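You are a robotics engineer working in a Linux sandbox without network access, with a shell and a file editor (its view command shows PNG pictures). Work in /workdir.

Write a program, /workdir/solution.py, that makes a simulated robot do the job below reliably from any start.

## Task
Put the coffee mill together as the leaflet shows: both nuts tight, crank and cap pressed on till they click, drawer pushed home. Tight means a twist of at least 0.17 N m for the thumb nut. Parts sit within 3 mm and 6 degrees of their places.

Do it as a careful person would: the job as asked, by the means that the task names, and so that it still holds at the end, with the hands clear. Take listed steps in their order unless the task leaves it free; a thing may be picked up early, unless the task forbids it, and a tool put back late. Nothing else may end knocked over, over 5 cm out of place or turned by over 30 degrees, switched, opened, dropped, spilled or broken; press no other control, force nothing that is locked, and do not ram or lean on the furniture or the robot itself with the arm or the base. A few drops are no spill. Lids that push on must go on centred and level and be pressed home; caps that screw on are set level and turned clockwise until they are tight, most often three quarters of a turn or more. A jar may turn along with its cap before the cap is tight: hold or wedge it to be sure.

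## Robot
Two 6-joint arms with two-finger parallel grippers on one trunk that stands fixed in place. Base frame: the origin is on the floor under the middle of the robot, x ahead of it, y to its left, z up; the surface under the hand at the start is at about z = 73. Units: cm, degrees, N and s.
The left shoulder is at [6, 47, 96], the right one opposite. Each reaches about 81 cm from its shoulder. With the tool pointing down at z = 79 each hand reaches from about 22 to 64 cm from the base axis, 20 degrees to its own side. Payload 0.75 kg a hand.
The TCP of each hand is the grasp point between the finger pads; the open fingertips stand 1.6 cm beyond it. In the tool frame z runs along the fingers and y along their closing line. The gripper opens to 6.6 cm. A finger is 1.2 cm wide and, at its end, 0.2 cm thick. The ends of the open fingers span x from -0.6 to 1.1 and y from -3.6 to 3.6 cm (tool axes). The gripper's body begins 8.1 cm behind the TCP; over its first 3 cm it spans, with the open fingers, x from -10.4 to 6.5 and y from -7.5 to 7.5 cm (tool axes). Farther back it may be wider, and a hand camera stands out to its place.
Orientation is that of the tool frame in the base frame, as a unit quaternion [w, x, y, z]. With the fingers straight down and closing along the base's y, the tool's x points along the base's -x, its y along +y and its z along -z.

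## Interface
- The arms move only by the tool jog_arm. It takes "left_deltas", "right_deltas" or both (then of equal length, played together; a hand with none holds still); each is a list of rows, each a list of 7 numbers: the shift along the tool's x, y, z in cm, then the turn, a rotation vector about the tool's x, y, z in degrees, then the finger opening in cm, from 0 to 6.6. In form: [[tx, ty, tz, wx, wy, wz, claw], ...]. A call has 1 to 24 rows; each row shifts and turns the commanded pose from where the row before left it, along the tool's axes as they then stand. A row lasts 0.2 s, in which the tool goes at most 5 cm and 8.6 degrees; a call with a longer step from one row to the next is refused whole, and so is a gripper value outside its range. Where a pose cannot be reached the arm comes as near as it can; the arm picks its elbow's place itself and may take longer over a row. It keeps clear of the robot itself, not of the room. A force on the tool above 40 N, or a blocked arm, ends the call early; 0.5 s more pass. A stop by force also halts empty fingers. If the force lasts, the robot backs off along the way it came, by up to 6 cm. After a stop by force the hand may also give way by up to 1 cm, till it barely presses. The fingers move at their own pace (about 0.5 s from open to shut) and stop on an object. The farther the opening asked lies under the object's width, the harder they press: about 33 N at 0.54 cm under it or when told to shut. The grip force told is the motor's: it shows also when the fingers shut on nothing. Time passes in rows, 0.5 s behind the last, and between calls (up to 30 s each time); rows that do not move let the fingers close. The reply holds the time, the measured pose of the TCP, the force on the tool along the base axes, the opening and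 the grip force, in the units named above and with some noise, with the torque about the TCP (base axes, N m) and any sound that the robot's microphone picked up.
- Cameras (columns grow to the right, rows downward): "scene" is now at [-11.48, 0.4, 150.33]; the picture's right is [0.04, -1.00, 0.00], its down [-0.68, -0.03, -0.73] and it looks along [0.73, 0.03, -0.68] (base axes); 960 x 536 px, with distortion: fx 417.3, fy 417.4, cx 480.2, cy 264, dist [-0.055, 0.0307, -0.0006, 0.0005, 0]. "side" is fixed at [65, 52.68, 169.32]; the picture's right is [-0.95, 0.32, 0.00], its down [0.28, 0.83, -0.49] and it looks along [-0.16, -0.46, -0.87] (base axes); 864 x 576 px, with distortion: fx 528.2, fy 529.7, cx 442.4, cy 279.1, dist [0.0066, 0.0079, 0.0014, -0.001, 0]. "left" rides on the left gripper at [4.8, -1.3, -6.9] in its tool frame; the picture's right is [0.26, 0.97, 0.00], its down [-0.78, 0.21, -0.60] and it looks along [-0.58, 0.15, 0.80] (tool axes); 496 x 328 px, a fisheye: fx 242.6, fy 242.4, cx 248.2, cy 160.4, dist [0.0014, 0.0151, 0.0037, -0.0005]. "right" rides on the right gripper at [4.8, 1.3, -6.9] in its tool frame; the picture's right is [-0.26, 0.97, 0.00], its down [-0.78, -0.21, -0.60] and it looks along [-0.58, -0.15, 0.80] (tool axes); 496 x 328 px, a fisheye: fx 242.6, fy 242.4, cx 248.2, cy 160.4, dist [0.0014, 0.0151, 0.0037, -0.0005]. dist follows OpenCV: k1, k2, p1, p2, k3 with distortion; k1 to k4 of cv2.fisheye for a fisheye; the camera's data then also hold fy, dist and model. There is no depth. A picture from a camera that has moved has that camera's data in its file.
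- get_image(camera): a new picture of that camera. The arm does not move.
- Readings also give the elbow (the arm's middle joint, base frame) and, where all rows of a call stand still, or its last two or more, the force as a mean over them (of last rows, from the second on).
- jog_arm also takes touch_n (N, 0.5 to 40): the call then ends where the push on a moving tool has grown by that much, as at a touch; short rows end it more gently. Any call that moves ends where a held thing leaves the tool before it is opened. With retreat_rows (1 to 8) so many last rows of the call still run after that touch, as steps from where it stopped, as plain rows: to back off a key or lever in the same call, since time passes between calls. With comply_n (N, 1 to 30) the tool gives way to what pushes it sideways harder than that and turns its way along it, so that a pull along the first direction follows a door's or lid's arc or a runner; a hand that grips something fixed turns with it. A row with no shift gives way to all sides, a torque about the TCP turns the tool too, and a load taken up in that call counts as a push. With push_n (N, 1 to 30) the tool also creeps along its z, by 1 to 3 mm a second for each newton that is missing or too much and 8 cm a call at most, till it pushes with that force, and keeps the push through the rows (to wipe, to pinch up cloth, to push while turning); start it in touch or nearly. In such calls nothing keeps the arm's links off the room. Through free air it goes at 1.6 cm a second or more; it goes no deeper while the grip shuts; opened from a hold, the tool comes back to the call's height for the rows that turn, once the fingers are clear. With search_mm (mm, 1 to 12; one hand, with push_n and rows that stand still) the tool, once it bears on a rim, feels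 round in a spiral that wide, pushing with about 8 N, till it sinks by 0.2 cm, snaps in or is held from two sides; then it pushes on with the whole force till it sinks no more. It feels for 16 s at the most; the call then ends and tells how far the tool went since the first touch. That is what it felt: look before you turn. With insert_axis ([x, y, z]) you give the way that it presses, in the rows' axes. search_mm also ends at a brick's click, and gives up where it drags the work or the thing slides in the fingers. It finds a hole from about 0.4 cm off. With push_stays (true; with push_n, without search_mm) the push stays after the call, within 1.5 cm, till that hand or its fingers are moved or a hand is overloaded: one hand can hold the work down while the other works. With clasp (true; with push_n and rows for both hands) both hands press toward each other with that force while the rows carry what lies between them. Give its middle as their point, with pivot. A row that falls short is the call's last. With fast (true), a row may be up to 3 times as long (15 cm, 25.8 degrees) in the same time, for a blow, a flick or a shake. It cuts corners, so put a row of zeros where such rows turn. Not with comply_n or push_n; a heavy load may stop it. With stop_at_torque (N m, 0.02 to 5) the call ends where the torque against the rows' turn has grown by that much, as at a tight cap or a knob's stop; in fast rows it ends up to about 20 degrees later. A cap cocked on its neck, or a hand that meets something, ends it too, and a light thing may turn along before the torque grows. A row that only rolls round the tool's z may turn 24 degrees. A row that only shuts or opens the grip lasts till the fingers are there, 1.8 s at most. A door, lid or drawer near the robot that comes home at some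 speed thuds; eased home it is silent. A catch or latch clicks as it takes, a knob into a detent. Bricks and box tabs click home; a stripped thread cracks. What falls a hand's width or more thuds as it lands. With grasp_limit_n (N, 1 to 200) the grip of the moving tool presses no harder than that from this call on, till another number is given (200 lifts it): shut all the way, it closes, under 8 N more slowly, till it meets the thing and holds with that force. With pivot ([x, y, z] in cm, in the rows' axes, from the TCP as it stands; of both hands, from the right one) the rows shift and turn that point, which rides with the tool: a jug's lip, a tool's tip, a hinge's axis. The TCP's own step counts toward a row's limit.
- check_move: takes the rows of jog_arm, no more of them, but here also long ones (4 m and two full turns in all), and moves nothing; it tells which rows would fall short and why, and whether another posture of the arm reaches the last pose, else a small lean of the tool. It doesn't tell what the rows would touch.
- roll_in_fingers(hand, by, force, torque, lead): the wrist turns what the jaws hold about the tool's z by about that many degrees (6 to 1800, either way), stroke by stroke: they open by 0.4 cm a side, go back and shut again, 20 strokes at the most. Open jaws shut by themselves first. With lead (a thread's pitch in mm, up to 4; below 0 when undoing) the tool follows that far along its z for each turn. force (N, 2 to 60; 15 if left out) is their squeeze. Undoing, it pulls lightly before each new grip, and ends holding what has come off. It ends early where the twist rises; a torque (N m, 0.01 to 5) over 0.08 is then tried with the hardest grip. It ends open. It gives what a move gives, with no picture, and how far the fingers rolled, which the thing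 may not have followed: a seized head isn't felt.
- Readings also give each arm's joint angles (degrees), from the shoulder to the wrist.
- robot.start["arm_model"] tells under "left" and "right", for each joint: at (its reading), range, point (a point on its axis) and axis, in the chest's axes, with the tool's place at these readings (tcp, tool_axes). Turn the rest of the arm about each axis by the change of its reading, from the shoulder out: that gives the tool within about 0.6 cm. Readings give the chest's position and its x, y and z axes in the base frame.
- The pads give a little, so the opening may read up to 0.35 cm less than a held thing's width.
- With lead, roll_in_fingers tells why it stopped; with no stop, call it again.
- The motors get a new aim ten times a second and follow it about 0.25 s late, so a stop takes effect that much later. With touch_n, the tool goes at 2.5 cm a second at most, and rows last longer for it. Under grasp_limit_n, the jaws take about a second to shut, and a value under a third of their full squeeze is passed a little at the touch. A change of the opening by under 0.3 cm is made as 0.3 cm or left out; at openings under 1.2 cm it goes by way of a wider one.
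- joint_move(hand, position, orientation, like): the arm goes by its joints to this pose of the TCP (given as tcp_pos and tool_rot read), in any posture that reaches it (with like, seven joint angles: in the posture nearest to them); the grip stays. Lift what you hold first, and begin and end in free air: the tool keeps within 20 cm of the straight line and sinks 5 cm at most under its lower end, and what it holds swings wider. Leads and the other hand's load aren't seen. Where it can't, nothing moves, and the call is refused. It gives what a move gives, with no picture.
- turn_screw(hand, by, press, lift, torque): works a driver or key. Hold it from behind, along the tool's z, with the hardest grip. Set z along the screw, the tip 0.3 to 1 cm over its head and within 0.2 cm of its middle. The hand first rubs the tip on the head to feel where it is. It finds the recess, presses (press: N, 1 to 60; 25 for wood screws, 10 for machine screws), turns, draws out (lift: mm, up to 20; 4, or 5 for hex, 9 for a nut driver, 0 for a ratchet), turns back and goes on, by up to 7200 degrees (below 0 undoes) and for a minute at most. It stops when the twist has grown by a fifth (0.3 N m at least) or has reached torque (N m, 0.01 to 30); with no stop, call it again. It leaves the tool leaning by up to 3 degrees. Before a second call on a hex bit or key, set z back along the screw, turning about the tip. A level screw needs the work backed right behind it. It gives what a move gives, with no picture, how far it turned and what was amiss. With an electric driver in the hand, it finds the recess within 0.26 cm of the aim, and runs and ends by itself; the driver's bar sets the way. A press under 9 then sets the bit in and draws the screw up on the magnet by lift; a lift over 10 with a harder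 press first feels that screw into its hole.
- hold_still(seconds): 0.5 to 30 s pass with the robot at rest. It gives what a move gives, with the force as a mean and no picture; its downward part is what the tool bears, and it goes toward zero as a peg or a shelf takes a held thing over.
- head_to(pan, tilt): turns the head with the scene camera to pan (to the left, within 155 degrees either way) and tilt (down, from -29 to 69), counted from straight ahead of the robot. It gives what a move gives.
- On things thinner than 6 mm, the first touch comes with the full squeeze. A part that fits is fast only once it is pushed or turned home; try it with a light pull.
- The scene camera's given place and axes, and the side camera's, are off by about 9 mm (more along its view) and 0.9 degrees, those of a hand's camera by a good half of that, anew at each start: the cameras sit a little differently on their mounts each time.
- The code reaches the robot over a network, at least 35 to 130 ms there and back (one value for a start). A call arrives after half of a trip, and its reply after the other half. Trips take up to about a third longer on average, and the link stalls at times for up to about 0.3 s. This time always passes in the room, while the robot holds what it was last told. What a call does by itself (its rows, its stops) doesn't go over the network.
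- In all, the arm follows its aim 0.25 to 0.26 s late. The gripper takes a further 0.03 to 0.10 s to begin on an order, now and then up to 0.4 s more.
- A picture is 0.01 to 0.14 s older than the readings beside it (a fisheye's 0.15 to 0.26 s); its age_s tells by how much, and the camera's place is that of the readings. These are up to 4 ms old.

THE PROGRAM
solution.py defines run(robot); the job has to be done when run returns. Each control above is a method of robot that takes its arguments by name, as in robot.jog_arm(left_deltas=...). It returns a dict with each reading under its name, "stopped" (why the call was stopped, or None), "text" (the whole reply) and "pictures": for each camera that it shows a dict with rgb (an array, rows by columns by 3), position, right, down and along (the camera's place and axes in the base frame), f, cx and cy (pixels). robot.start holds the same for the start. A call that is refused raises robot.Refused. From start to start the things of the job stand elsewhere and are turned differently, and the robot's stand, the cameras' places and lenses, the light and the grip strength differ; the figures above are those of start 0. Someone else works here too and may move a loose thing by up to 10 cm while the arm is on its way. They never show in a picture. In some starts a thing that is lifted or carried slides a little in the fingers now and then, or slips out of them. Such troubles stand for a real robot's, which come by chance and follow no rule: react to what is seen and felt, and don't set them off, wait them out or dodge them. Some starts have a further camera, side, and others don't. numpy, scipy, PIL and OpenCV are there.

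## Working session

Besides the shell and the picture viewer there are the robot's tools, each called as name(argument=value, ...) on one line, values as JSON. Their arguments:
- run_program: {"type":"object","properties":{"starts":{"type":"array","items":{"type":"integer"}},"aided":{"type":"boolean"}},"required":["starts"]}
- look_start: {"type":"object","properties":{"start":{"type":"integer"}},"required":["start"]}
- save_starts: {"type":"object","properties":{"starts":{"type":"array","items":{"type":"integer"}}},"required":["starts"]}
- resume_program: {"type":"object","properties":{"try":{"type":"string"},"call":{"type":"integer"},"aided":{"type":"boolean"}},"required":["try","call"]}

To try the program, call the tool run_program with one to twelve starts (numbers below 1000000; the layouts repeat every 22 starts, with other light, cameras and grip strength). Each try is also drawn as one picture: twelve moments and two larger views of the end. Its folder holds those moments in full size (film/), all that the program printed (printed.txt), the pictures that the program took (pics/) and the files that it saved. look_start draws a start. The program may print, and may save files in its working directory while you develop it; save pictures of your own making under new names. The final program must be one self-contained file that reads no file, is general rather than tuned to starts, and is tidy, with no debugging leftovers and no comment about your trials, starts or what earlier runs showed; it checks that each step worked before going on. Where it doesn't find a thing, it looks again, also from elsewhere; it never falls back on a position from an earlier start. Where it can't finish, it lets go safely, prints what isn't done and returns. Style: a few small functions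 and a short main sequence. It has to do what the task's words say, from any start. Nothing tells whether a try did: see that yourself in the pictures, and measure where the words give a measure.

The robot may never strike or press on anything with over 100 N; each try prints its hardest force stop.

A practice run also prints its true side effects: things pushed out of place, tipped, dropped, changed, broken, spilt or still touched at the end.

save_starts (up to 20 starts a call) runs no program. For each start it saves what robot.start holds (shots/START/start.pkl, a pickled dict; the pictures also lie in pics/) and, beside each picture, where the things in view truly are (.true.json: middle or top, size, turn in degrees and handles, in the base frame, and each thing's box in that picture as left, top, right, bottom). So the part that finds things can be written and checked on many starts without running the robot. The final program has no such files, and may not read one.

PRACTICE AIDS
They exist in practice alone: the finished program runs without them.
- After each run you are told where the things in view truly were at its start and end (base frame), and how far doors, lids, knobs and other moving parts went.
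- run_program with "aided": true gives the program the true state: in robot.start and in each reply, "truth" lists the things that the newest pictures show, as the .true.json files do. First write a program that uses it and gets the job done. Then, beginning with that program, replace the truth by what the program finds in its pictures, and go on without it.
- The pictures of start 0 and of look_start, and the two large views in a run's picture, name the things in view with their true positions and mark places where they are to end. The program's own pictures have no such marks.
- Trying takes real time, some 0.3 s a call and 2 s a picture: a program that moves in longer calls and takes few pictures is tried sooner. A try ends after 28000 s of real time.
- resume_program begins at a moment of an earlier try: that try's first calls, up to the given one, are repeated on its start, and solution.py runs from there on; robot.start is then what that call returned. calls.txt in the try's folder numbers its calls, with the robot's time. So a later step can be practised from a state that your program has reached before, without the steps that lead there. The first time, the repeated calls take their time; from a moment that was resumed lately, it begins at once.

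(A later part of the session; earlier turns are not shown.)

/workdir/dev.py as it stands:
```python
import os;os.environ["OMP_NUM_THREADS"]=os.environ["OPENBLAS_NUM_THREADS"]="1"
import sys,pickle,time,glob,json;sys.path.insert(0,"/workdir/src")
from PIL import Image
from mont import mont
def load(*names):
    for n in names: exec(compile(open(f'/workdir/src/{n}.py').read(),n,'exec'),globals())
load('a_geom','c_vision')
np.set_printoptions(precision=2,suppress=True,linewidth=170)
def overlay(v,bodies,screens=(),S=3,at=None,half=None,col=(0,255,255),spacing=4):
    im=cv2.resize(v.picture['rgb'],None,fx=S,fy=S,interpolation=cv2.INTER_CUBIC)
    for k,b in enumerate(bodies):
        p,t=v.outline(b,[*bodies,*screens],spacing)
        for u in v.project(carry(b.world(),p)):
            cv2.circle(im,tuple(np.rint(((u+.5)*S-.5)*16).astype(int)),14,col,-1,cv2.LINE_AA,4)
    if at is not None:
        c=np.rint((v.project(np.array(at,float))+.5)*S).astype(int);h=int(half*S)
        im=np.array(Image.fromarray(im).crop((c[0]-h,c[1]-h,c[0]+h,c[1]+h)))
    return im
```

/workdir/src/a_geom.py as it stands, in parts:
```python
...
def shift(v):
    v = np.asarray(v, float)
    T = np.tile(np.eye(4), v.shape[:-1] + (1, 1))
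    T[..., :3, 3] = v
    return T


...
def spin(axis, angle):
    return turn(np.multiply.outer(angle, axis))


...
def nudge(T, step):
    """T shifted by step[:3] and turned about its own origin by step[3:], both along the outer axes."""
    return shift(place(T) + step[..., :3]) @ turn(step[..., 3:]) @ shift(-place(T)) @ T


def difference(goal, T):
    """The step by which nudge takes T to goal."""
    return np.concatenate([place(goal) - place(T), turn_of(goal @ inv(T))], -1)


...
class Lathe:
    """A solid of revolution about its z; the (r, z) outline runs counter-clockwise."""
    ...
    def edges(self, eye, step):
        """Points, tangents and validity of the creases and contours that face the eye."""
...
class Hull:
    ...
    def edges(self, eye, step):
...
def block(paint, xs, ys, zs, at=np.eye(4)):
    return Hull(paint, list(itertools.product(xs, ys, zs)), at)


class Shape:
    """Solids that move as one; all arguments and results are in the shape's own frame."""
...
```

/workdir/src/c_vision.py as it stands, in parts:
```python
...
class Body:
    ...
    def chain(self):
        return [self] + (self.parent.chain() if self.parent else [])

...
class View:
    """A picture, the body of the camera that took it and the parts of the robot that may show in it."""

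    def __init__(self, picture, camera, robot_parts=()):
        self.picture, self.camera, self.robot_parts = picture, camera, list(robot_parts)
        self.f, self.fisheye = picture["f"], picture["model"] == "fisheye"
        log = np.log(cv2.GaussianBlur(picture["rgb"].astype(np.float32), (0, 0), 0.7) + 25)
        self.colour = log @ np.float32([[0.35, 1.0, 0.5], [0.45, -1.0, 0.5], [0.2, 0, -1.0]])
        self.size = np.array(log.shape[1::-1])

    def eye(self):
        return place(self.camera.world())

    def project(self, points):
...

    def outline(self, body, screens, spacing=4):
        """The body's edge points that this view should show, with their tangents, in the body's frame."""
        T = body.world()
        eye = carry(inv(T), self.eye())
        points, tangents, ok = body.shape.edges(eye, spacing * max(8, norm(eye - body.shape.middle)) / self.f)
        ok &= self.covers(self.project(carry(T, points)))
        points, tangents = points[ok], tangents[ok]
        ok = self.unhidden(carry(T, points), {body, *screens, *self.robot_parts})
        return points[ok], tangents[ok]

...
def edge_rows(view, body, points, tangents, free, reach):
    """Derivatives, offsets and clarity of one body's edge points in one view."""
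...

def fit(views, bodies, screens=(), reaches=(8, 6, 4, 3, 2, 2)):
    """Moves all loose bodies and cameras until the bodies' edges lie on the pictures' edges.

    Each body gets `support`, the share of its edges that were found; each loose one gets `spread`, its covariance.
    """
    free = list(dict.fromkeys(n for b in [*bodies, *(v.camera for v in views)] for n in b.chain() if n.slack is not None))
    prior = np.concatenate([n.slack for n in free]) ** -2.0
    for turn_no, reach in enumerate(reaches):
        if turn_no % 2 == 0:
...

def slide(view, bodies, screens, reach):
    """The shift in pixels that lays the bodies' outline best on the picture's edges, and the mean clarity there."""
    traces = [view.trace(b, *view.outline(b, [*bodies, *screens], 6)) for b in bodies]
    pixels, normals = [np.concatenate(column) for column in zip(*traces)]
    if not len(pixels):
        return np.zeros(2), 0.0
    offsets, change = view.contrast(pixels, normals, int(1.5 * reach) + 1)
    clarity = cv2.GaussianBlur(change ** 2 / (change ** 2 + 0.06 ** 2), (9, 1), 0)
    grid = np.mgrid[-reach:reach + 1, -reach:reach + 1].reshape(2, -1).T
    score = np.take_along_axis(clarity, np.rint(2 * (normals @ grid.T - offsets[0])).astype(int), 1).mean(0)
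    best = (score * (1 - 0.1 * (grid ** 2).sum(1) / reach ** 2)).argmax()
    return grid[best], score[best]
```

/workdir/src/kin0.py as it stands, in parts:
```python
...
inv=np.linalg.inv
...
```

```bash
cd /workdir && cat src/exp0.py; cat solution.py | tail -80; cat pf.py mont.py plot.py dump.py; ls runs
```

```text
LOG=[]
class Arm:
    def __init__(s,robot,side):
        s.r=robot;s.side=side;s.take(robot.start);s.cmd=s.T.copy();s.qc=s.q.copy();s.g=6.6
        s.cam=inv(s.T)@campose(robot.start['pictures'][side])
    def take(s,d):
        s.last=d;s.T=tcp(d,s.side);s.q=joints(d,s.side)
    def play(s,Ts,**kw):
        rows=[]
        for T in Ts:
            D=inv(s.cmd)@T;s.cmd=T
            rows.append([*map(float,D[:3,3]),*map(float,Rot.from_matrix(D[:3,:3]).as_rotvec(degrees=True)),float(s.g)])
        for i in range(0,len(rows),24):
            d=s.r.jog_arm(**{s.side+'_deltas':rows[i:i+24]},**kw);s.take(d)
            if d['stopped']: print('STOP',d['stopped']);break
        return d
    def goq(s,q,rate=1.):
        n=1
        while True:
            Ts=fk(s.side,np.linspace(s.qc,q,n+1));D=inv(Ts[:-1])@Ts[1:]
            if np.linalg.norm(D[:,:3,3],axis=1).max()<4.5*rate and Rot.from_matrix(D[:,:3,:3]).magnitude().max()<.14*rate and np.abs(q-s.qc).max()/n<10*rate:break
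            n+=1
        s.qc=np.array(q,float);d=s.play(list(Ts[1:])+[Ts[-1]])
        pass
    def snap(s,tag,camera=None):
        camera=camera or s.side
        d=s.r.get_image(camera=camera);p=d['pictures'][camera]
        LOG.append(dict(tag=tag,side=s.side,camera=camera,pic=p,T=s.T,q=s.q,qc=s.qc,last={k:v for k,v in s.last.items() if k not in('pictures','text')},truth=d.get('truth')))
GP=np.array([[x,y,z] for x,y,z in [(a,b,1.6) for a in(-.6,1.1) for b in(-3.6,0,3.6)]+[(a,b,-3) for a in(-2.5,2.5) for b in(-6,0,6)]+[(a,b,c) for a in(-10.4,-5,0,6.5) for b in(-7.5,-3.5,0,3.5,7.5) for c in(-8.1,-11,-15)]+[(5.5,0,-6)]+[(a,b,c) for a in(-3,3) for b in (-3,3) for c in(-20,-24)]])
def clear(T,truth):
    P=np.einsum('...ij,nj->...ni',T[...,:3,:3],GP)+T[...,None,:3,3]
    d=P[...,2]-74.5
    d=np.minimum(d,72+np.clip(P[...,2]-75,0,30)*.3-P[...,0]+np.where(P[...,1]<-8,8,0))
    for t in truth:
        if 'board' in t['name'] or 'leaflet' in t['name']:continue
        r=max(t['size'][:2])/2*(1.3 if 'box' in t['name'] else 1)
        d=np.minimum(d,np.maximum(np.linalg.norm(P[...,:2]-t['centre'][:2],axis=-1)-r,P[...,2]-t['foot_top_z'][1]))
    return d.min(-1)
def okq(q,m=4):
    return np.all((q>LO+m)&(q<HI-m),-1)&(q[...,2]>25)&(q[...,4]>15)
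def viewq(arm,target,dist,elev,azim,truth,rng,up=8):
    n=6000
    R=aim(rng.uniform(-180,180,n),rng.uniform(0,60,n),rng.uniform(-180,180,n))
    ray=R@arm.cam[:3,:3]@np.array([0,-np.sin(np.radians(up)),np.cos(np.radians(up))])
    dd=dist+rng.exponential(2,n)
    T=pose(R,np.array(target)-dd[:,None]*ray-R@arm.cam[:3,3]);q=ik(arm.side,T)
    want=aim(azim,90-elev)[:,2]
    cost=np.degrees(np.arccos(np.clip(ray@want,-1,1)))+3*dd+.03*np.abs(q[:,5])+.05*np.abs(q[:,3])
    ok=okq(q)&(clear(T,truth)>1.8)
    if not ok.any():return None
    return q[np.argmin(np.where(ok,cost,1e9))]
def raised(arm,q):
    q=q.copy()
    while fk(arm.side,q)[2,3]<103: q[1]-=2
    return q
def travel(arm,q,truth):
    if clear(fk(arm.side,np.linspace(arm.qc,q,30)),truth).min()<1.5:
        arm.goq(raised(arm,arm.qc));arm.goq(raised(arm,q))
    arm.goq(q)
def park(arm):
    s=1 if arm.side=='left' else -1
    arm.goq(raised(arm,arm.qc));arm.goq(ik(arm.side,pose(aim(0,0),[35,42*s,106])))
def alltruth(robot):
    return robot.start['truth']
        s.r=robot;s.side=side;s.take(robot.start);s.cmd=s.T.copy();s.qc=s.q.copy();s.g=6.6
        s.cam=inv(s.T)@campose(robot.start['pictures'][side])
    def take(s,d):
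        s.last=d;s.T=tcp(d,s.side);s.q=joints(d,s.side)
    def play(s,Ts,**kw):
        rows=[]
        for T in Ts:
            D=inv(s.cmd)@T;s.cmd=T
            rows.append([*map(float,D[:3,3]),*map(float,Rot.from_matrix(D[:3,:3]).as_rotvec(degrees=True)),float(s.g)])
        for i in range(0,len(rows),24):
            d=s.r.jog_arm(**{s.side+'_deltas':rows[i:i+24]},**kw);s.take(d)
            if d['stopped']: print('STOP',d['stopped']);break
        return d
    def goq(s,q,rate=1.):
        n=1
        while True:
            Ts=fk(s.side,np.linspace(s.qc,q,n+1));D=inv(Ts[:-1])@Ts[1:]
            if np.linalg.norm(D[:,:3,3],axis=1).max()<4.5*rate and Rot.from_matrix(D[:,:3,:3]).magnitude().max()<.14*rate and np.abs(q-s.qc).max()/n<10*rate:break
            n+=1
        s.qc=np.array(q,float);d=s.play(list(Ts[1:])+[Ts[-1]])
        pass
    def snap(s,tag,camera=None):
        camera=camera or s.side
        d=s.r.get_image(camera=camera);p=d['pictures'][camera]
        LOG.append(dict(tag=tag,side=s.side,camera=camera,pic=p,T=s.T,q=s.q,qc=s.qc,last={k:v for k,v in s.last.items() if k not in('pictures','text')},truth=d.get('truth')))
GP=np.array([[x,y,z] for x,y,z in [(a,b,1.6) for a in(-.6,1.1) for b in(-3.6,0,3.6)]+[(a,b,-3) for a in(-2.5,2.5) for b in(-6,0,6)]+[(a,b,c) for a in(-10.4,-5,0,6.5) for b in(-7.5,-3.5,0,3.5,7.5) for c in(-8.1,-11,-15)]+[(5.5,0,-6)]+[(a,b,c) for a in(-3,3) for b in (-3,3) for c in(-20,-24)]])
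def clear(T,truth):
    P=np.einsum('...ij,nj->...ni',T[...,:3,:3],GP)+T[...,None,:3,3]
    d=P[...,2]-74.5
    d=np.minimum(d,72+np.clip(P[...,2]-75,0,30)*.3-P[...,0]+np.where(P[...,1]<-8,8,0))
    for t in truth:
        if 'board' in t['name'] or 'leaflet' in t['name']:continue
        r=max(t['size'][:2])/2*(1.3 if 'box' in t['name'] else 1)
        d=np.minimum(d,np.maximum(np.linalg.norm(P[...,:2]-t['centre'][:2],axis=-1)-r,P[...,2]-t['foot_top_z'][1]))
    return d.min(-1)
def okq(q,m=4):
    return np.all((q>LO+m)&(q<HI-m),-1)&(q[...,2]>25)&(q[...,4]>15)
def viewq(arm,target,dist,elev,azim,truth,rng,up=8):
    n=6000
    R=aim(rng.uniform(-180,180,n),rng.uniform(0,60,n),rng.uniform(-180,180,n))
    ray=R@arm.cam[:3,:3]@np.array([0,-np.sin(np.radians(up)),np.cos(np.radians(up))])
    dd=dist+rng.exponential(2,n)
    T=pose(R,np.array(target)-dd[:,None]*ray-R@arm.cam[:3,3]);q=ik(arm.side,T)
    want=aim(azim,90-elev)[:,2]
    cost=np.degrees(np.arccos(np.clip(ray@want,-1,1)))+3*dd+.03*np.abs(q[:,5])+.05*np.abs(q[:,3])
    ok=okq(q)&(clear(T,truth)>1.8)
    if not ok.any():return None
    return q[np.argmin(np.where(ok,cost,1e9))]
def raised(arm,q):
    q=q.copy()
    while fk(arm.side,q)[2,3]<103: q[1]-=2
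    return q
def travel(arm,q,truth):
    if clear(fk(arm.side,np.linspace(arm.qc,q,30)),truth).min()<1.5:
        arm.goq(raised(arm,arm.qc));arm.goq(raised(arm,q))
    arm.goq(q)
def park(arm):
    s=1 if arm.side=='left' else -1
    arm.goq(raised(arm,arm.qc));arm.goq(ik(arm.side,pose(aim(0,0),[35,42*s,106])))
def alltruth(robot):
    return robot.start['truth']
def run(robot):
    L=Arm(robot,'left');a=Arm(robot,'right');out=[];rng=np.random.default_rng(0)
    park(L);park(a)
    def rec(tag,**k): out.append(dict(tag=tag,cmd=a.cmd.copy(),last={k:v for k,v in a.last.items() if k not in('pictures','truth')},**k));pickle.dump(out,open('log.pkl','wb'))
    def mv(*steps):
        rows=[]
        for v in steps:
            rows.append([*map(float,a.cmd[:3,:3].T@v),0,0,0,6.6]);a.cmd=a.cmd.copy();a.cmd[:3,3]+=v
        a.take(robot.jog_arm(right_deltas=rows))
    T0=pose(aim(43,42),[55.5,0.5,92]);q0=ik('right',T0);a.goq(raised(a,q0));a.goq(q0);rec('go')
    u=np.array([np.cos(.75),np.sin(.75),0]);w=np.array([-u[1],u[0],0]);z=np.array([0,0,1.])
    for k in range(4):mv(u*.001);rec('tiny')
    for nm,d in(('rad',u),('lat',w)):
      for s in(1,-1):
        for k in range(12):mv(d*.05*s);rec(nm)
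    for k in range(12):mv(-z*.1);rec('z')
    for k in range(8):mv(*[z*1.]*4,*[-z*.5]*8);rec('bob')
    for k in range(8):mv(*[z*.5]*1,*[-z*.5]*1);rec('bob2')
    for k in range(8):a.play([a.cmd@pose(rax(1,.1),[0,0,0])]);rec('rot')
from dev import *
from scipy.sparse import lil_matrix
def P_(p): return type('P',(),p)
def paramfit(build,p,keys,cases,reaches=(6,4,4,3,3,2,2),psig=.3,spacing=3,quiet=False):
    """cases: list of (view, bodies, screens); build(p)->dict name->Shape; bodies with .name in dict get that shape"""
    p0=dict(p);free=list(dict.fromkeys(n for v,bs,sc in cases for b in [*bs,v.camera] for n in b.chain() if n.slack is not None))
    idx={n:i for i,n in enumerate(free)};K=len(keys);N=K+6*len(free)
    for reach in reaches:
        S=build(p);Sd=[build({**p,k:p[k]+1e-3}) for k in keys];blocks=[]
        for v,bs,sc in cases:
            for b in [*bs,*sc,*v.robot_parts]:
                if getattr(b,'name',None) in S:b.shape=S[b.name]
        for v,bs,sc in cases:
            for b in bs:
                T=b.world();eye=carry(inv(T),v.eye());st=spacing*max(8,norm(eye-b.shape.middle))/v.f
                pts,tan,ok=b.shape.edges(eye,st);ok&=v.covers(v.project(carry(T,pts)))
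                if getattr(b,'keep',None):ok&=b.keep(pts)
                ii=np.flatnonzero(ok)
                if len(ii)==0:continue
                ii=ii[v.unhidden(carry(T,pts[ii]),{*bs,*sc,*v.robot_parts})]
                if len(ii)==0:continue
                loc=[n for n in dict.fromkeys(b.chain()+v.camera.chain()) if n in idx]
                rows,off,cl=edge_rows(v,b,pts[ii],tan[ii],loc,reach);J=np.zeros((len(ii),K))
                if getattr(b,'name',None) in S:
                    px,nn=v.trace(b,pts[ii],tan[ii])
                    for k in range(K):
                        q=Sd[k][b.name].edges(eye,st)[0]
                        if len(q)==len(pts) and np.abs(q-pts)[ii].max()<.05:J[:,k]=((v.project(carry(T,q[ii]))-px)*nn).sum(1)/1e-3
                cols=np.concatenate([np.arange(K)]+[K+6*idx[n]+np.arange(6) for n in loc]).astype(int)
                blocks.append((cols,np.hstack([J,rows]),off,cl*min(1,200/len(ii))))
        prior=np.concatenate([np.full(K,psig)]+[n.slack for n in free])**-2.
        pull=prior*np.concatenate([[p0[k]-p[k] for k in keys]]+[difference(n.anchor,n.pose) for n in free]);step=np.zeros(N)
        for scale in (reach,reach/2,reach/4,reach/4):
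            H=np.diag(prior);g=pull.copy()
            for cols,J,off,cl in blocks:
                W=J.T*(cl/(1+((off-J@step[cols])/scale)**2)/(.5*reach)**2);H[np.ix_(cols,cols)]+=W@J;g[cols]+=W@off
            step=np.linalg.solve(H,g)
        for k in range(K):p[keys[k]]+=step[k]
        for n,i in idx.items():n.pose=nudge(n.pose,step[K+6*i:K+6*i+6])
    sd=np.sqrt(np.diag(inv(H))[:K])
    sup=np.concatenate([cl*np.exp(-(off-J@step[cols])**2) for cols,J,off,cl in blocks]).sum()/np.concatenate([b[3] for b in blocks]).sum()
    if not quiet:print(' '.join(f'{k}={p[k]:.2f}'+('?' if s>.05 else '') for k,s in zip(keys,sd)),'| inliers',round(sup,2))
    S=build(p)
    for v,bs,sc in cases:
        for b in [*bs,*sc]:
            if getattr(b,'name',None) in S:b.shape=S[b.name]
    return p
def named(name,b): b.name=name;return b
import sys
from PIL import Image
def mont(files,out,cols=2,scale=1,crop=None):
    ims=[Image.open(f).convert('RGB') if isinstance(f,str) else (Image.fromarray(f) if not isinstance(f,Image.Image) else f) for f in files]
    if crop: ims=[i.crop(crop) for i in ims]
    ims=[i.resize((int(i.width*scale),int(i.height*scale)),Image.LANCZOS) for i in ims]
    w=max(i.width for i in ims);h=max(i.height for i in ims)
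    rows=(len(ims)+cols-1)//cols
    M=Image.new('RGB',(w*cols,h*rows))
    for k,i in enumerate(ims): M.paste(i,((k%cols)*w,(k//cols)*h))
    M.save(out)
if __name__=='__main__':
    mont(sys.argv[4:],sys.argv[1],int(sys.argv[2]),float(sys.argv[3]))
import numpy as np,cv2
def plot(series,w=320,h=240,title=''):
    im=np.full((h,w,3),255,np.uint8);A=np.concatenate([np.asarray(s) for s in series]);lo,hi=A.min(0),A.max(0)+1e-9
    for s,c in zip(series,[(200,0,0),(0,0,200),(0,150,0),(150,0,150),(0,0,0),(200,150,0)]*3):
        p=((np.asarray(s)-lo)/(hi-lo)*[w-20,-(h-40)]+[10,h-10]).astype(np.int32)
        cv2.polylines(im,[p],False,c,1)
        for u in p:cv2.circle(im,tuple(map(int,u)),1,c,-1)
    cv2.putText(im,f'{title} x {lo[0]:.1f}..{hi[0]:.1f} y {lo[1]:.2f}..{hi[1]:.2f}',(3,14),0,.42,(0,0,0),1);return im
import json,glob,sys
for s in range(int(sys.argv[1]),int(sys.argv[2])):
    seen={}
    for f in sorted(glob.glob(f'shots/{s}/pics/*.true.json')):
        for t in json.load(open(f))['things']:
            seen[(t['name'],tuple(t['centre']))]=t
    print('--',s)
    for k,t in sorted(seen.items()):
        print('  %-18s'%t['name'],t['centre'],t['size'],t['yaw'],t['tilt'],t['foot_top_z'],{a:b for a,b in t.items() if a not in('name','centre','size','yaw','tilt','foot_top_z','box')} or '')
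003_start10
004_start10
005_start0
005_start2
005_start7
006_start0
006_start2
006_start3
007_start0
007_start4
008_start1
008_start4
009_start1
009_start4
010_start4
011_start4
012_start4
```

View /workdir/start0/pics/000_scene.png

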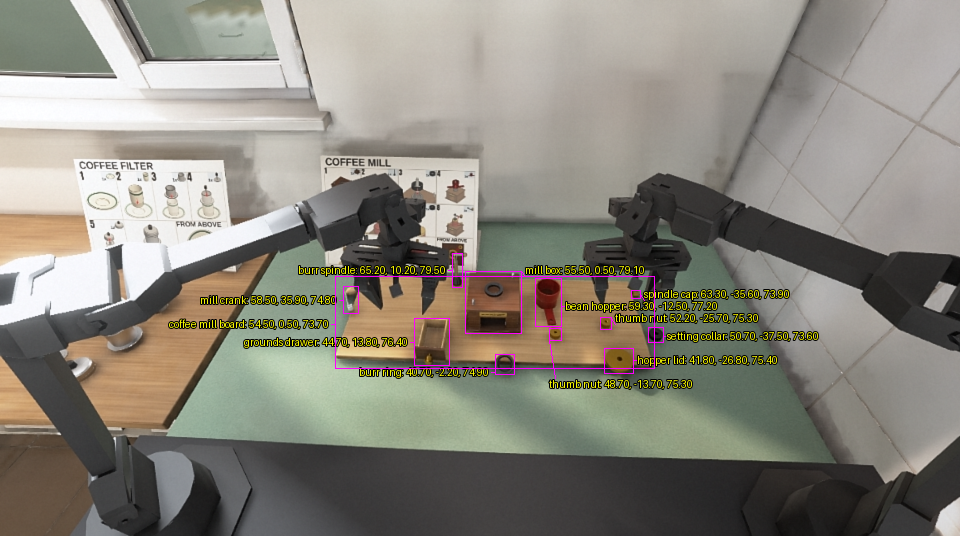

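View /workdir/start0/pics/000_side.png

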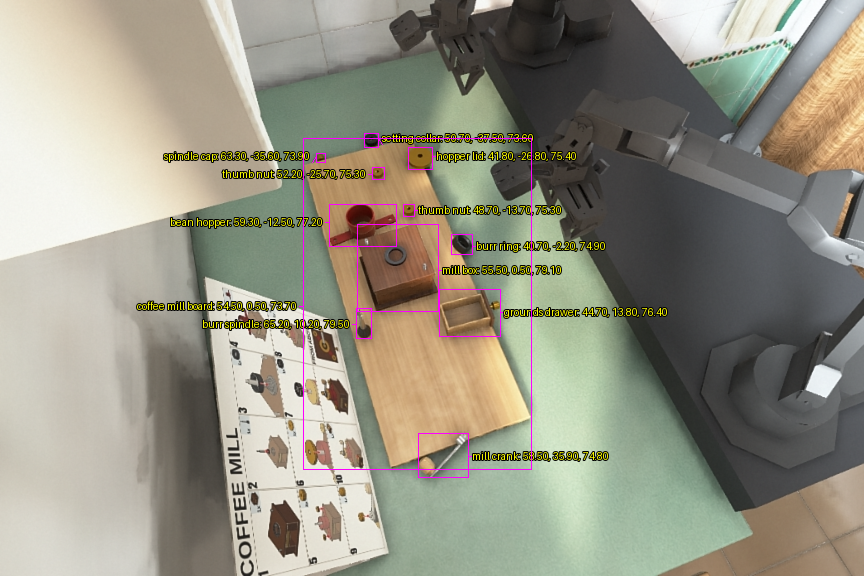

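```bash
cd /workdir && python3 - <<'E'
import json,glob
for s in range(22):
    seen={}
    for f in sorted(glob.glob(f'shots/{s}/pics/*.true.json')):
        for t in json.load(open(f))['things']:
            seen[(t['name'],tuple(t['centre']))]=t
    y0=[t for t in seen.values() if 'box' in t['name']][0]['centre'][1]
    print(s,'y0',y0,' | '.join('%s %.0f,%.0f,%.1f y%.0f t%.0f'%(t['name'].split()[-1][:4],*t['centre'],t['yaw'],t['tilt']) for k,t in sorted(seen.items()) if t['name'].split()[-1] not in('box','board','leaflet') and abs(t['centre'][1])<50))
E
```

```text
0 y0 0.5 hopp 59,-12,77.2 y-173 t0 | ring 41,-2,74.9 y144 t38 | spin 65,10,79.5 y-70 t0 | draw 45,14,76.4 y-93 t0 | lid 42,-27,75.4 y-149 t0 | cran 58,36,74.8 y25 t85 | coll 51,-38,73.6 y-27 t180 | cap 63,-36,73.9 y179 t90 | nut 49,-14,75.3 y-56 t0 | nut 52,-26,75.3 y2 t0
1 y0 -4.5 hopp 54,-20,77.2 y0 t0 | ring 51,29,75.3 y32 t0 | spin 62,27,79.5 y-98 t0 | draw 40,14,76.0 y177 t22 | lid 68,-29,74.9 y98 t32 | cran 57,33,74.9 y-75 t86 | coll 41,-20,74.5 y63 t42 | cap 43,-32,75.4 y-120 t0 | nut 44,-28,75.3 y-166 t0 | nut 59,-38,75.3 y157 t0
2 y0 0.5 hopp 54,-14,77.2 y0 t0 | ring 53,25,75.3 y73 t0 | spin 66,24,79.5 y142 t0 | draw 40,4,76.1 y-26 t15 | lid 67,-24,75.4 y80 t0 | cran 55,39,74.6 y-14 t0 | coll 42,-13,75.1 y-35 t0 | cap 50,-9,75.4 y-130 t0 | nut 53,-27,75.3 y-16 t0 | nut 62,-30,75.3 y-167 t0
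3 y0 -9.5 hopp 51,-22,77.2 y166 t0 | ring 42,14,75.3 y161 t0 | spin 65,13,79.5 y-159 t0 | draw 42,-6,76.4 y1 t0 | lid 62,-46,74.9 y142 t29 | cran 58,21,75.6 y95 t85 | coll 67,-20,75.1 y59 t0 | cap 55,-39,75.4 y-163 t0 | nut 45,-40,75.3 y-77 t0 | nut 62,-32,75.3 y45 t0
4 y0 0.5 hopp 54,-14,77.2 y0 t0 | ring 52,17,75.3 y165 t0 | spin 63,31,79.5 y-25 t0 | draw 40,12,76.2 y136 t13 | lid 65,-22,75.4 y101 t0 | cran 54,26,75.6 y140 t85 | coll 54,-30,75.1 y-69 t0 | cap 44,-4,75.4 y-162 t0 | nut 43,-23,75.3 y58 t0 | nut 44,-8,75.3 y-15 t0
5 y0 0.5 hopp 40,-18,76.6 y-78 t26 | ring 41,20,74.9 y-65 t38 | spin 56,34,79.5 y-9 t0 | draw 51,13,76.4 y-90 t0 | lid 65,-30,75.4 y37 t0 | cran 53,28,75.6 y-164 t85 | coll 43,-33,75.1 y-156 t0 | cap 67,-15,75.4 y-165 t0 | nut 46,-6,75.3 y-33 t0 | nut 57,-30,75.3 y-128 t0
6 y0 0.5 hopp 58,-14,77.2 y-6 t0 | ring 42,5,75.3 y9 t0 | spin 62,28,79.5 y180 t0 | draw 53,20,76.4 y106 t0 | lid 64,-34,75.4 y-72 t0 | cran 54,30,76.1 y0 t0 | coll 40,-4,74.4 y-97 t36 | cap 48,-16,75.4 y-110 t0 | nut 50,-26,75.3 y-137 t0 | nut 65,-23,75.3 y35 t0
7 y0 -4.5 hopp 54,-20,77.2 y0 t0 | ring 45,21,75.3 y-176 t0 | spin 59,32,78.0 y-7 t0 | draw 40,11,76.1 y-133 t15 | lid 68,-32,74.9 y-63 t32 | cran 59,21,75.6 y86 t85 | coll 49,-37,75.1 y96 t0 | cap 59,-35,75.4 y-142 t0 | nut 38,-16,73.8 y-91 t180 | nut 67,-21,75.3 y-102 t0
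8 y0 0.5 hopp 54,-10,77.2 y179 t0 | ring 40,20,74.8 y-160 t32 | spin 60,25,79.5 y105 t0 | draw 42,0,76.4 y-10 t0 | lid 67,-17,75.3 y-158 t0 | cran 51,38,75.6 y89 t14 | coll 54,-27,75.1 y-90 t0 | cap 44,-26,75.4 y-40 t0 | nut 40,-15,74.0 y87 t40 | nut 52,-38,73.8 y120 t180
9 y0 -4.5 hopp 54,-20,77.2 y0 t0 | ring 51,6,75.3 y-105 t0 | spin 66,24,79.5 y1 t0 | draw 42,19,76.4 y167 t0 | lid 42,-24,75.4 y-27 t0 | cran 55,28,75.4 y-59 t85 | coll 43,-38,75.1 y-78 t0 | cap 64,-28,75.4 y104 t0 | nut 42,-7,75.3 y-63 t0 | nut 64,-35,75.3 y-116 t0
10 y0 0.5 hopp 41,-20,77.1 y-17 t12 | ring 44,29,75.3 y-117 t0 | spin 58,34,79.5 y-148 t0 | draw 41,2,76.4 y102 t14 | lid 59,-34,75.4 y-87 t0 | cran 56,21,75.6 y-102 t85 | coll 50,-36,74.5 y87 t90 | cap 42,-28,75.4 y-179 t0 | nut 43,-9,75.3 y-93 t0 | nut 68,-19,74.0 y-39 t42
11 y0 -4.5 hopp 56,-16,77.2 y-177 t0 | ring 48,29,75.3 y78 t0 | spin 55,13,79.5 y-40 t0 | draw 43,-2,76.4 y-5 t0 | lid 42,-27,75.4 y-54 t0 | cran 57,24,75.6 y-73 t85 | coll 62,-36,75.1 y-151 t0 | cap 56,-27,75.4 y-64 t0 | nut 50,-26,75.3 y-120 t0 | nut 54,-35,75.3 y-65 t0
12 y0 0.5 hopp 51,-18,77.2 y-1 t0 | ring 50,22,75.3 y-90 t0 | spin 55,21,79.5 y111 t0 | draw 40,17,76.1 y-158 t17 | lid 67,-15,75.4 y157 t0 | cran 54,29,75.6 y-121 t85 | coll 42,-29,75.1 y-3 t0 | cap 42,-12,75.4 y-7 t0 | nut 44,4,75.3 y-90 t0 | nut 62,-22,75.3 y125 t0
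13 y0 -4.5 hopp 64,-35,77.2 y-144 t0 | ring 50,17,75.3 y-90 t0 | spin 62,29,79.5 y-67 t0 | draw 50,-19,76.4 y49 t0 | lid 51,-32,75.4 y-178 t0 | cran 63,15,75.6 y92 t85 | coll 41,-8,74.5 y-140 t46 | cap 65,-7,75.4 y-26 t0 | nut 42,-2,75.3 y48 t0 | nut 48,-41,74.0 y-111 t41
14 y0 0.5 hopp 61,-12,77.2 y-8 t0 | ring 45,6,75.3 y-93 t0 | spin 61,33,79.5 y7 t0 | draw 40,23,76.1 y-15 t18 | lid 54,-36,74.9 y113 t28 | cran 53,29,75.6 y-64 t85 | coll 61,-28,75.1 y-136 t0 | cap 47,-11,75.4 y76 t0 | nut 43,-6,75.3 y49 t0 | nut 66,-34,75.3 y91 t0
15 y0 -4.5 hopp 56,-18,77.2 y-165 t0 | ring 46,21,75.3 y64 t0 | spin 56,32,78.0 y-81 t0 | draw 51,8,76.4 y-90 t0 | lid 68,-28,74.9 y110 t30 | cran 61,24,75.6 y115 t85 | coll 63,-35,75.1 y-2 t0 | cap 49,-26,75.4 y-177 t0 | nut 44,-2,75.3 y-43 t0 | nut 71,-19,73.8 y119 t180
16 y0 0.5 hopp 54,-11,77.2 y-1 t0 | ring 43,4,75.3 y-105 t0 | spin 60,25,79.5 y52 t0 | draw 46,20,76.4 y-28 t0 | lid 50,-25,75.4 y94 t0 | cran 54,31,75.6 y-28 t85 | coll 61,-22,75.1 y48 t0 | cap 57,-34,75.4 y116 t0 | nut 40,-4,74.0 y-45 t38 | nut 43,-17,75.3 y-169 t0
17 y0 0.5 hopp 43,-13,77.2 y-1 t0 | ring 44,30,75.3 y-161 t0 | spin 63,21,79.5 y-159 t0 | draw 47,18,76.4 y-108 t0 | lid 67,-12,75.4 y75 t0 | cran 58,30,75.6 y-67 t85 | coll 56,-32,75.1 y-72 t0 | cap 43,-33,75.4 y90 t0 | nut 46,-3,75.3 y-101 t0 | nut 46,8,75.3 y8 t0
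18 y0 0.5 hopp 54,-14,77.2 y0 t0 | ring 50,24,75.3 y72 t0 | spin 64,10,79.5 y-162 t0 | draw 51,13,76.4 y-90 t0 | lid 60,-25,75.4 y72 t0 | cran 58,40,74.1 y62 t85 | coll 42,-23,75.1 y44 t0 | cap 67,-30,75.4 y74 t0 | nut 43,0,75.3 y-81 t0 | nut 44,-11,75.3 y-87 t0
19 y0 0.5 hopp 54,-14,77.2 y0 t0 | ring 47,35,75.3 y-28 t0 | spin 65,11,79.5 y-49 t0 | draw 47,24,76.4 y67 t0 | lid 61,-34,75.4 y-123 t0 | cran 54,37,74.9 y-71 t86 | coll 42,-17,75.1 y-93 t0 | cap 63,-9,75.4 y65 t0 | nut 46,-3,75.3 y-175 t0 | nut 69,-18,74.2 y-91 t90
20 y0 -9.5 hopp 57,-26,77.2 y64 t0 | ring 46,11,75.3 y80 t0 | spin 58,28,78.0 y-123 t0 | draw 42,1,76.4 y1 t0 | lid 51,-42,75.4 y152 t0 | cran 58,18,75.6 y-155 t85 | coll 44,-30,75.1 y-120 t0 | cap 65,-19,75.4 y18 t0 | nut 43,-16,75.3 y44 t0 | nut 67,-34,75.3 y-131 t0
21 y0 -9.5 hopp 54,-24,77.2 y0 t0 | ring 45,-4,75.3 y11 t0 | spin 60,22,79.5 y-28 t0 | draw 44,19,76.4 y-16 t0 | lid 41,-21,74.9 y135 t31 | cran 55,28,74.1 y177 t85 | coll 68,-33,74.5 y142 t42 | cap 43,-14,75.4 y38 t0 | nut 55,-31,75.3 y165 t0 | nut 66,-43,75.3 y44 t0
```

```bash
cd /workdir && python3 - <<'E'
import pickle,numpy as np
D=pickle.load(open('runs/012_start4/log.pkl','rb'))
print(type(D),len(D));e=D[3]
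for k,v in e['last'].items():print(k,repr(v)[:700])
S=pickle.load(open('shots/0/start.pkl','rb'));print(S.keys());print({k:(v if k!='rgb' else 0) for k,v in S['pictures']['left'].items()})
E
cat runs/012_start4/calls.txt | head -5; ls runs/012_start4; python3 - <<'E'
import sys;sys.path.insert(0,'/workdir')
import json
print(json.load(open('/workdir/shots/1/pics/000_side.true.json'))['things'][:3])
E
```

```text
<class 'list'> 89
stopped None
text "time_s: 13.6\nleft_tcp_pos: [35.13, 41.85, 105.84]\nleft_tool_rot: [-0.006, -0.002, 1.0, -0.002]\nleft_ft_force: [4.9, -1.0, 1.9]\nleft_mean force: [5.49, -1.32, 2.05]\nleft_torque: [0.1, 0.14, -0.01]\nleft_finger_gap: 6.61\nleft_finger_force: 0.0\nleft_joint angles: [9.8, -11.6, 0.0, 103.0, 0.3, 89.2, 9.9]\nleft_elbow: [5.79, 47.0, 126.6]\nright_tcp_pos: [55.6, 0.63, 92.3]\nright_tool_rot: [0.334, -0.341, 0.869, 0.133]\nright_ft_force: [-4.5, -4.1, 3.0]\nright_mean force: [-4.49, -4.39, 2.02]\nright_torque: [-0.15, 0.07, 0.0]\nright_finger_gap: 6.61\nright_finger_force: 0.1\nright_joint angles: [44.0, 46.4, 0.0, 53.7, -0.9, 37.8, 1.5]\nright_elbow: [24.59, -29.1, 112.4]\nright joints allow
time_s 13.6
left_tcp_pos [35.13, 41.85, 105.84]
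left_tool_rot [-0.006, -0.002, 1.0, -0.002]
left_ft_force [4.9, -1.0, 1.9]
left_mean force [5.49, -1.32, 2.05]
left_torque [0.1, 0.14, -0.01]
left_finger_gap 6.61
left_finger_force 0.0
left_joint angles [9.8, -11.6, 0.0, 103.0, 0.3, 89.2, 9.9]
left_elbow [5.79, 47.0, 126.6]
right_tcp_pos [55.6, 0.63, 92.3]
right_tool_rot [0.334, -0.341, 0.869, 0.133]
right_ft_force [-4.5, -4.1, 3.0]
right_mean force [-4.49, -4.39, 2.02]
right_torque [-0.15, 0.07, 0.0]
right_finger_gap 6.61
right_finger_force 0.1
right_joint angles [44.0, 46.4, 0.0, 53.7, -0.9, 37.8, 1.5]
right_elbow [24.59, -29.1, 112.4]
right joints allow a turn about the tool's z of [170.0, -170.0]
chest position [0.01, -0.01, 96.01]
chest axes [[1.0, 0.0, 0.0], [0.0, 1.0, 0.0], [0.0, 0.0, 1.0]]
head pan, tilt [14.4, 42.9]
dict_keys(['stopped', 'text', 'time_s', 'left_tcp_pos', 'left_tool_rot', 'left_ft_force', 'left_torque', 'left_finger_gap', 'left_finger_force', 'left_joint angles', 'left_elbow', 'right_tcp_pos', 'right_tool_rot', 'right_ft_force', 'right_torque', 'right_finger_gap', 'right_finger_force', 'right_joint angles', 'right_elbow', 'chest position', 'chest axes', 'head pan, tilt', 'pictures', 'arm_model'])
{'position': array([ 27.59,  13.24, 109.93]), 'right': array([-0.2555,  0.9667,  0.014 ]), 'down': array([0.7804, 0.1976, 0.5933]), 'along': array([ 0.5708,  0.1625, -0.8049]), 'f': 242.6, 'cx': 248.2, 'cy': 160.4, 'fy': 242.4, 'dist': array([ 0.0014,  0.0151,  0.0037, -0.0005]), 'model': 'fisheye', 'age_s': 0.225, 'rgb': 0}
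1 1.0 s jog_arm
2 3.0 s jog_arm
3 4.0 s jog_arm
4 6.6 s jog_arm
5 9.7 s jog_arm
calls.txt
film
film.png
log.pkl
pics
printed.txt
solution.py
[{'name': 'burr spindle', 'centre': [62.4, 26.7, 79.5], 'size': [2.6, 2.6, 10.0], 'yaw': -98.0, 'tilt': 0, 'foot_top_z': [74.5, 84.5], 'box': [432, 412, 451, 467]}, {'name': 'burr ring', 'centre': [50.8, 29.4, 75.3], 'size': [4.1, 4.1, 1.6], 'yaw': 32.0, 'tilt': 0, 'foot_top_z': [74.5, 76.1], 'box': [508, 428, 539, 459]}, {'name': 'bean hopper', 'centre': [54.5, -19.5, 77.2], 'size': [14.6, 5.7, 5.4], 'yaw': 0.0, 'tilt': 0, 'foot_top_z': [74.5, 79.9], 'box': [341, 226, 417, 272]}]
```

```bash
cd /workdir && cat > src/b_parts.py <<'E'


# ---------------------------------------------------------------- the mill and its parts

TABLE, BOARD_TOP, BOX_TOP, STUD_TOP, SPINDLE_TOP = -1.5, 0.0, 7.6, 9.33, 17.6   # heights in the mill's frame
BOARD_X, BOARD_Y = (-14, 12), (-35, 35)
STUDS = [(-4.44, 4.44), (4.44, -4.44)]
FINGERTIP = 1.6

BOARD = Shape(block("wood", BOARD_X, BOARD_Y, (TABLE, BOARD_TOP)))
BOX = Shape(block("walnut", (-6.4, 6.4), (-6.4, 6.4), (0, 0.95)),
            *[block("walnut", (-5.6, 5.6), (2.92 * side, 5.6 * side), (0.95, 4.6)) for side in (1, -1)],
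            block("walnut", (-5.6, 5.6), (-5.6, 5.6), (4.6, 6.88)),
            block("brass", (-5.62, -5.1), (-3.05, 3.05), (5.14, 6.51)),
            block("walnut", (-5.98, 5.98), (-5.98, 5.98), (6.88, BOX_TOP)),
            Lathe("iron", [(1.35, 0), (2.09, 0), (2.09, 0.72), (1.5, 0.72), (1.35, 0.57)], shift(BOX_TOP * Z)),
            *[Lathe("steel", [(0, 0), (0.29, 0), (0.29, 1.65), (0.21, 1.73), (0, 1.73)], shift([*at, BOX_TOP])) for at in STUDS])


class Kind:
    """A sort of part; its frame has the origin in the middle of its underside.

    seats: where it goes, in the mill's frame. gates: heights over the seat at which it must be lined up.
    turns: turns that leave it as it was. rests: turns in which it lies on a flat top.
    pinches: (point, bearing of the closing line, width, fit for seating) of the ways to hold it.
    """

    def __init__(self, name, shape, seats, gates, turns, rests, pinches, depths=(0.45, 0.9)):
        self.name, self.shape, self.seats, self.gates, self.turns, self.rests = name, shape, seats, gates, turns, rests
        grasps = [(shift(point) @ spin(Z, line - 90) @ spin(Y, lean) @ shift(Z * (depth - FINGERTIP)), width, seating, depth)
                  for point, line, width, seating in pinches for lean in np.arange(0, 360, 6) for depth in depths]
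        self.grasps, self.widths, self.seating, self.depths = map(np.array, zip(*grasps))


ROUND, HALF, NONE = spin(Z, np.arange(0, 360, 12)), spin(Z, np.array([0, 180])), spin(Z, np.array([0]))
UP, SIDE, DOWN = spin(X, np.array([0, 90, 180]))

SPINDLE = Kind("burr spindle", Shape(
    Lathe("iron", [(0, 0), (1.3, 0), (1.3, 0.78), (0.7, 2.54), (0, 2.54)]),
    Lathe("steel", [(0, 2.54), (0.5, 2.54), (0.5, 7.8), (0.35, 7.8), (0.35, 9.96), (0.31, 10), (0, 10)])),
    [shift(BOX_TOP * Z)], [0.72], ROUND, [UP, spin(X, 95.9)], [(5.2 * Z, 90, 1.0, True)], (1.2,))
RING = Kind("burr ring", Shape(
    Lathe("iron", [(1.37, 0), (2.05, 0), (2.05, 1.55), (1.65, 1.55), (1.37, 1.27)])),
    [shift(8.32 * Z)], [9.28, 1.8], ROUND, [UP, SIDE, DOWN], [(z * Z, 90, 4.1, True) for z in (0.8, 1.1)])
HOPPER = Kind("bean hopper", Shape(
    Lathe("red", [(2.2, 0), (2.54, 0), (2.54, 2), (2.8, 3.2), (2.87, 5.4), (2.6, 5.4), (2.5, 3.2), (2.2, 2)]),
    *[block("red", (2.45 * side, 7.3 * side), (-0.97, 0.97), (0, 0.31)) for side in (1, -1)],
    *[Lathe("red", [(0.33, 0), (0.35, 0), (0.35, 0.315), (0.33, 0.315)], shift(6.28 * side * X)) for side in (1, -1)]),
    [shift(BOX_TOP * Z) @ spin(Z, -45)], [10, 2.27], HALF, [UP, spin(X, 86.5), spin(X, -86.5), DOWN],
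    [(4.3 * Z, line, 5.68, True) for line in range(0, 180, 15)], (0.9,))
NUT = Kind("thumb nut", Shape(
    Lathe("brass", [(0.29, 0), (0.59, 0), (0.59, 0.42), (1.2, 0.42), (1.2, 1.55), (0.29, 1.55)])),
    [shift([*at, 7.91]) for at in STUDS], [1.42], ROUND, [UP, SIDE, DOWN], [(z * Z, 90, 2.4, True) for z in (0.7, 1.0, 1.2)])
LID = Kind("hopper lid", Shape(
    Lathe("brass", [(0.51, 0), (2.4, 0), (2.4, 0.61), (2.8, 0.61), (2.8, 1.49), (1.0, 1.72), (0.51, 1.72)])),
    [shift(12.4 * Z)], [5.2, 3.0], ROUND, [UP, SIDE, DOWN], [(z * Z, 90, 5.6, True) for z in (0.95, 1.2)])
COLLAR = Kind("setting collar", Shape(
    Lathe("iron", [(0.67, 0), (1.55, 0), (1.55, 1.15), (0.67, 1.15), (0.52, 1.0), (0.52, 0.15)])),
    [shift(14.12 * Z)], [3.48, 1.28], np.concatenate([ROUND, ROUND @ shift(1.15 * Z) @ DOWN]), [UP, SIDE],
    [(z * Z, 90, 3.1, True) for z in (0.6, 0.85)])
CRANK = Kind("mill crank", Shape(
    Lathe("steel", [(0.4, 0), (1.02, 0), (1.02, 1.27), (0.4, 1.27)]),
    block("steel", (0.75, 8.1), (-0.59, 0.59), (0.01, 0.4)),
    Lathe("wood", [(0, 0.4), (0.7, 0.4), (1.21, 1.4), (1.21, 2.44), (1.0, 3.3), (0, 3.3)], shift(7.35 * X))),
    [shift(15.4 * Z) @ spin(Z, -90)], [2.2], NONE, [UP, spin(X, 85), spin(X, -85), DOWN @ spin(Y, 14)],
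    [(0.95 * Z, line, 2.04, True) for line in range(0, 180, 15)] + [((7.35, 0, 1.95), line, 2.42, False) for line in range(0, 180, 30)])
CAP = Kind("spindle cap", Shape(
    Lathe("brass", [(0.36, 0), (0.9, 0), (0.9, 1.05), (0.85, 1.45), (0.42, 1.8), (0, 1.8), (0, 1), (0.36, 1)])),
    [shift(16.67 * Z)], [0.93], ROUND, [UP, SIDE, DOWN], [(z * Z, 90, 1.8, True) for z in (0.7, 0.95)])
DRAWER = Kind("grounds drawer", Shape(
    block("walnut", (-3.3, 3.3), (-0.52, 0), (0, 3.9)),
    *[block("wood", (2.46 * side, 2.8 * side), (0, 8.57), (0, 3.41)) for side in (1, -1)],
    *[block("wood", (-2.8, 2.8), ys, (0, 3.41)) for ys in ((0, 0.34), (8.23, 8.57))],
    block("wood", (-2.8, 2.8), (0, 8.57), (0, 0.34)),
    Lathe("brass", [(0, 0.52), (0.36, 0.52), (0.36, 1.5), (0.77, 1.5), (0.77, 2.58), (0.62, 2.73), (0, 2.73)], shift(2.06 * Z) @ spin(X, 90))),
    [shift([-5.6, 0, 0.95]) @ spin(Z, -90)], [9.4], NONE, [UP],
    [((0, y, 2.7), 0, 5.6, y < 3) for y in (2.6, 4.0)], (0.9,))

STEPS = [(SPINDLE, 0), (RING, 0), (HOPPER, 0), (NUT, 0), (NUT, 1), (LID, 0), (COLLAR, 0), (CRANK, 0), (CAP, 0), (DRAWER, 0)]
E
python3 - <<'E'
import re
s=open('/workdir/src/c_vision.py').read()
s=s.replace('''    """A picture, the body of the camera that took it and the parts of the robot that may show in it."""

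    def __init__(self, picture, camera, robot_parts=()):
        self.picture, self.camera, self.robot_parts = picture, camera, list(robot_parts)
''','''    """A picture, the body of the camera that took it and the bodies that may hide others in it."""

    def __init__(self, picture, camera, screens=()):
        self.picture, self.camera, self.screens = picture, camera, list(screens)
''')
s=s.replace('''    def outline(self, body, screens, spacing=4):''','''    def outline(self, body, spacing=4):''')
s=s.replace('''{body, *screens, *self.robot_parts})''','''{body, *self.screens})''')
a=s.index('def fit(');b=s.index('def slide(')
s=s[:a]+'''def fit(sightings, reaches=(8, 6, 4, 3, 2, 2)):
    """Moves all loose bodies and cameras of the (view, body) pairs until the bodies' edges lie on the pictures' edges.

    Each body gets `support`, the share of its edge `points` that were found; each loose one `spread`, its covariance.
    """
    sightings = list(sightings)
    free = list(dict.fromkeys(n for v, b in sightings for n in b.chain() + v.camera.chain() if n.slack is not None))
    prior = np.concatenate([n.slack for n in free]) ** -2.0
    marks = {body: [] for _, body in sightings}
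    for turn_no, reach in enumerate(reaches):
        if turn_no % 2 == 0:
            outlines = [o for o in [(v, b, *v.outline(b)) for v, b in sightings] if len(o[2])]
        if not outlines:
            break
        found = [edge_rows(*o, free, reach) for o in outlines]
        rows, offsets, clarity = [np.concatenate(column) for column in zip(*found)]
        clarity = clarity * np.concatenate([np.full(len(o[2]), min(1, 120 / len(o[2]))) for o in outlines])
        pull = prior * np.concatenate([difference(n.anchor, n.pose) for n in free])
        step = np.zeros(len(prior))
        for scale in (reach, reach / 2, reach / 4, reach / 4):
            weighted = rows.T * (clarity / (1 + ((offsets - rows @ step) / scale) ** 2) / (0.5 * reach) ** 2)
            information = weighted @ rows + np.diag(prior)
            step = np.linalg.solve(information, weighted @ offsets + pull)
        for i, node in enumerate(free):
            node.pose = nudge(node.pose, step[6 * i:6 * i + 6])
            node.spread = inv(information)[6 * i:6 * i + 6, 6 * i:6 * i + 6]
    for k, outline in enumerate(outlines):
        rows, offsets, clarity = found[k]
        marks[outline[1]].extend(clarity * np.exp(-(offsets - rows @ step) ** 2))
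    for body, mark in marks.items():
        body.points, body.support = len(mark), sum(mark) / max(len(mark), 1)
    return sum(map(sum, marks.values())) / max(sum(map(len, marks.values())), 1)


'''+s[b:]
s=s.replace('def slide(view, bodies, screens, reach):','def slide(view, bodies, reach):').replace('view.outline(b, [*bodies, *screens], 6)','view.outline(b, 6)')
open('/workdir/src/c_vision.py','w').write(s)
E
mkdir -p old && cp m*.py common.py pf.py dev.py old/ && sed -n '/^def slide/,$p' src/c_vision.py
```

```text
def slide(view, bodies, reach):
    """The shift in pixels that lays the bodies' outline best on the picture's edges, and the mean clarity there."""
    traces = [view.trace(b, *view.outline(b, 6)) for b in bodies]
    pixels, normals = [np.concatenate(column) for column in zip(*traces)]
    if not len(pixels):
        return np.zeros(2), 0.0
    offsets, change = view.contrast(pixels, normals, int(1.5 * reach) + 1)
    clarity = cv2.GaussianBlur(change ** 2 / (change ** 2 + 0.06 ** 2), (9, 1), 0)
    grid = np.mgrid[-reach:reach + 1, -reach:reach + 1].reshape(2, -1).T
    score = np.take_along_axis(clarity, np.rint(2 * (normals @ grid.T - offsets[0])).astype(int), 1).mean(0)
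    best = (score * (1 - 0.1 * (grid ** 2).sum(1) / reach ** 2)).argmax()
    return grid[best], score[best]
```

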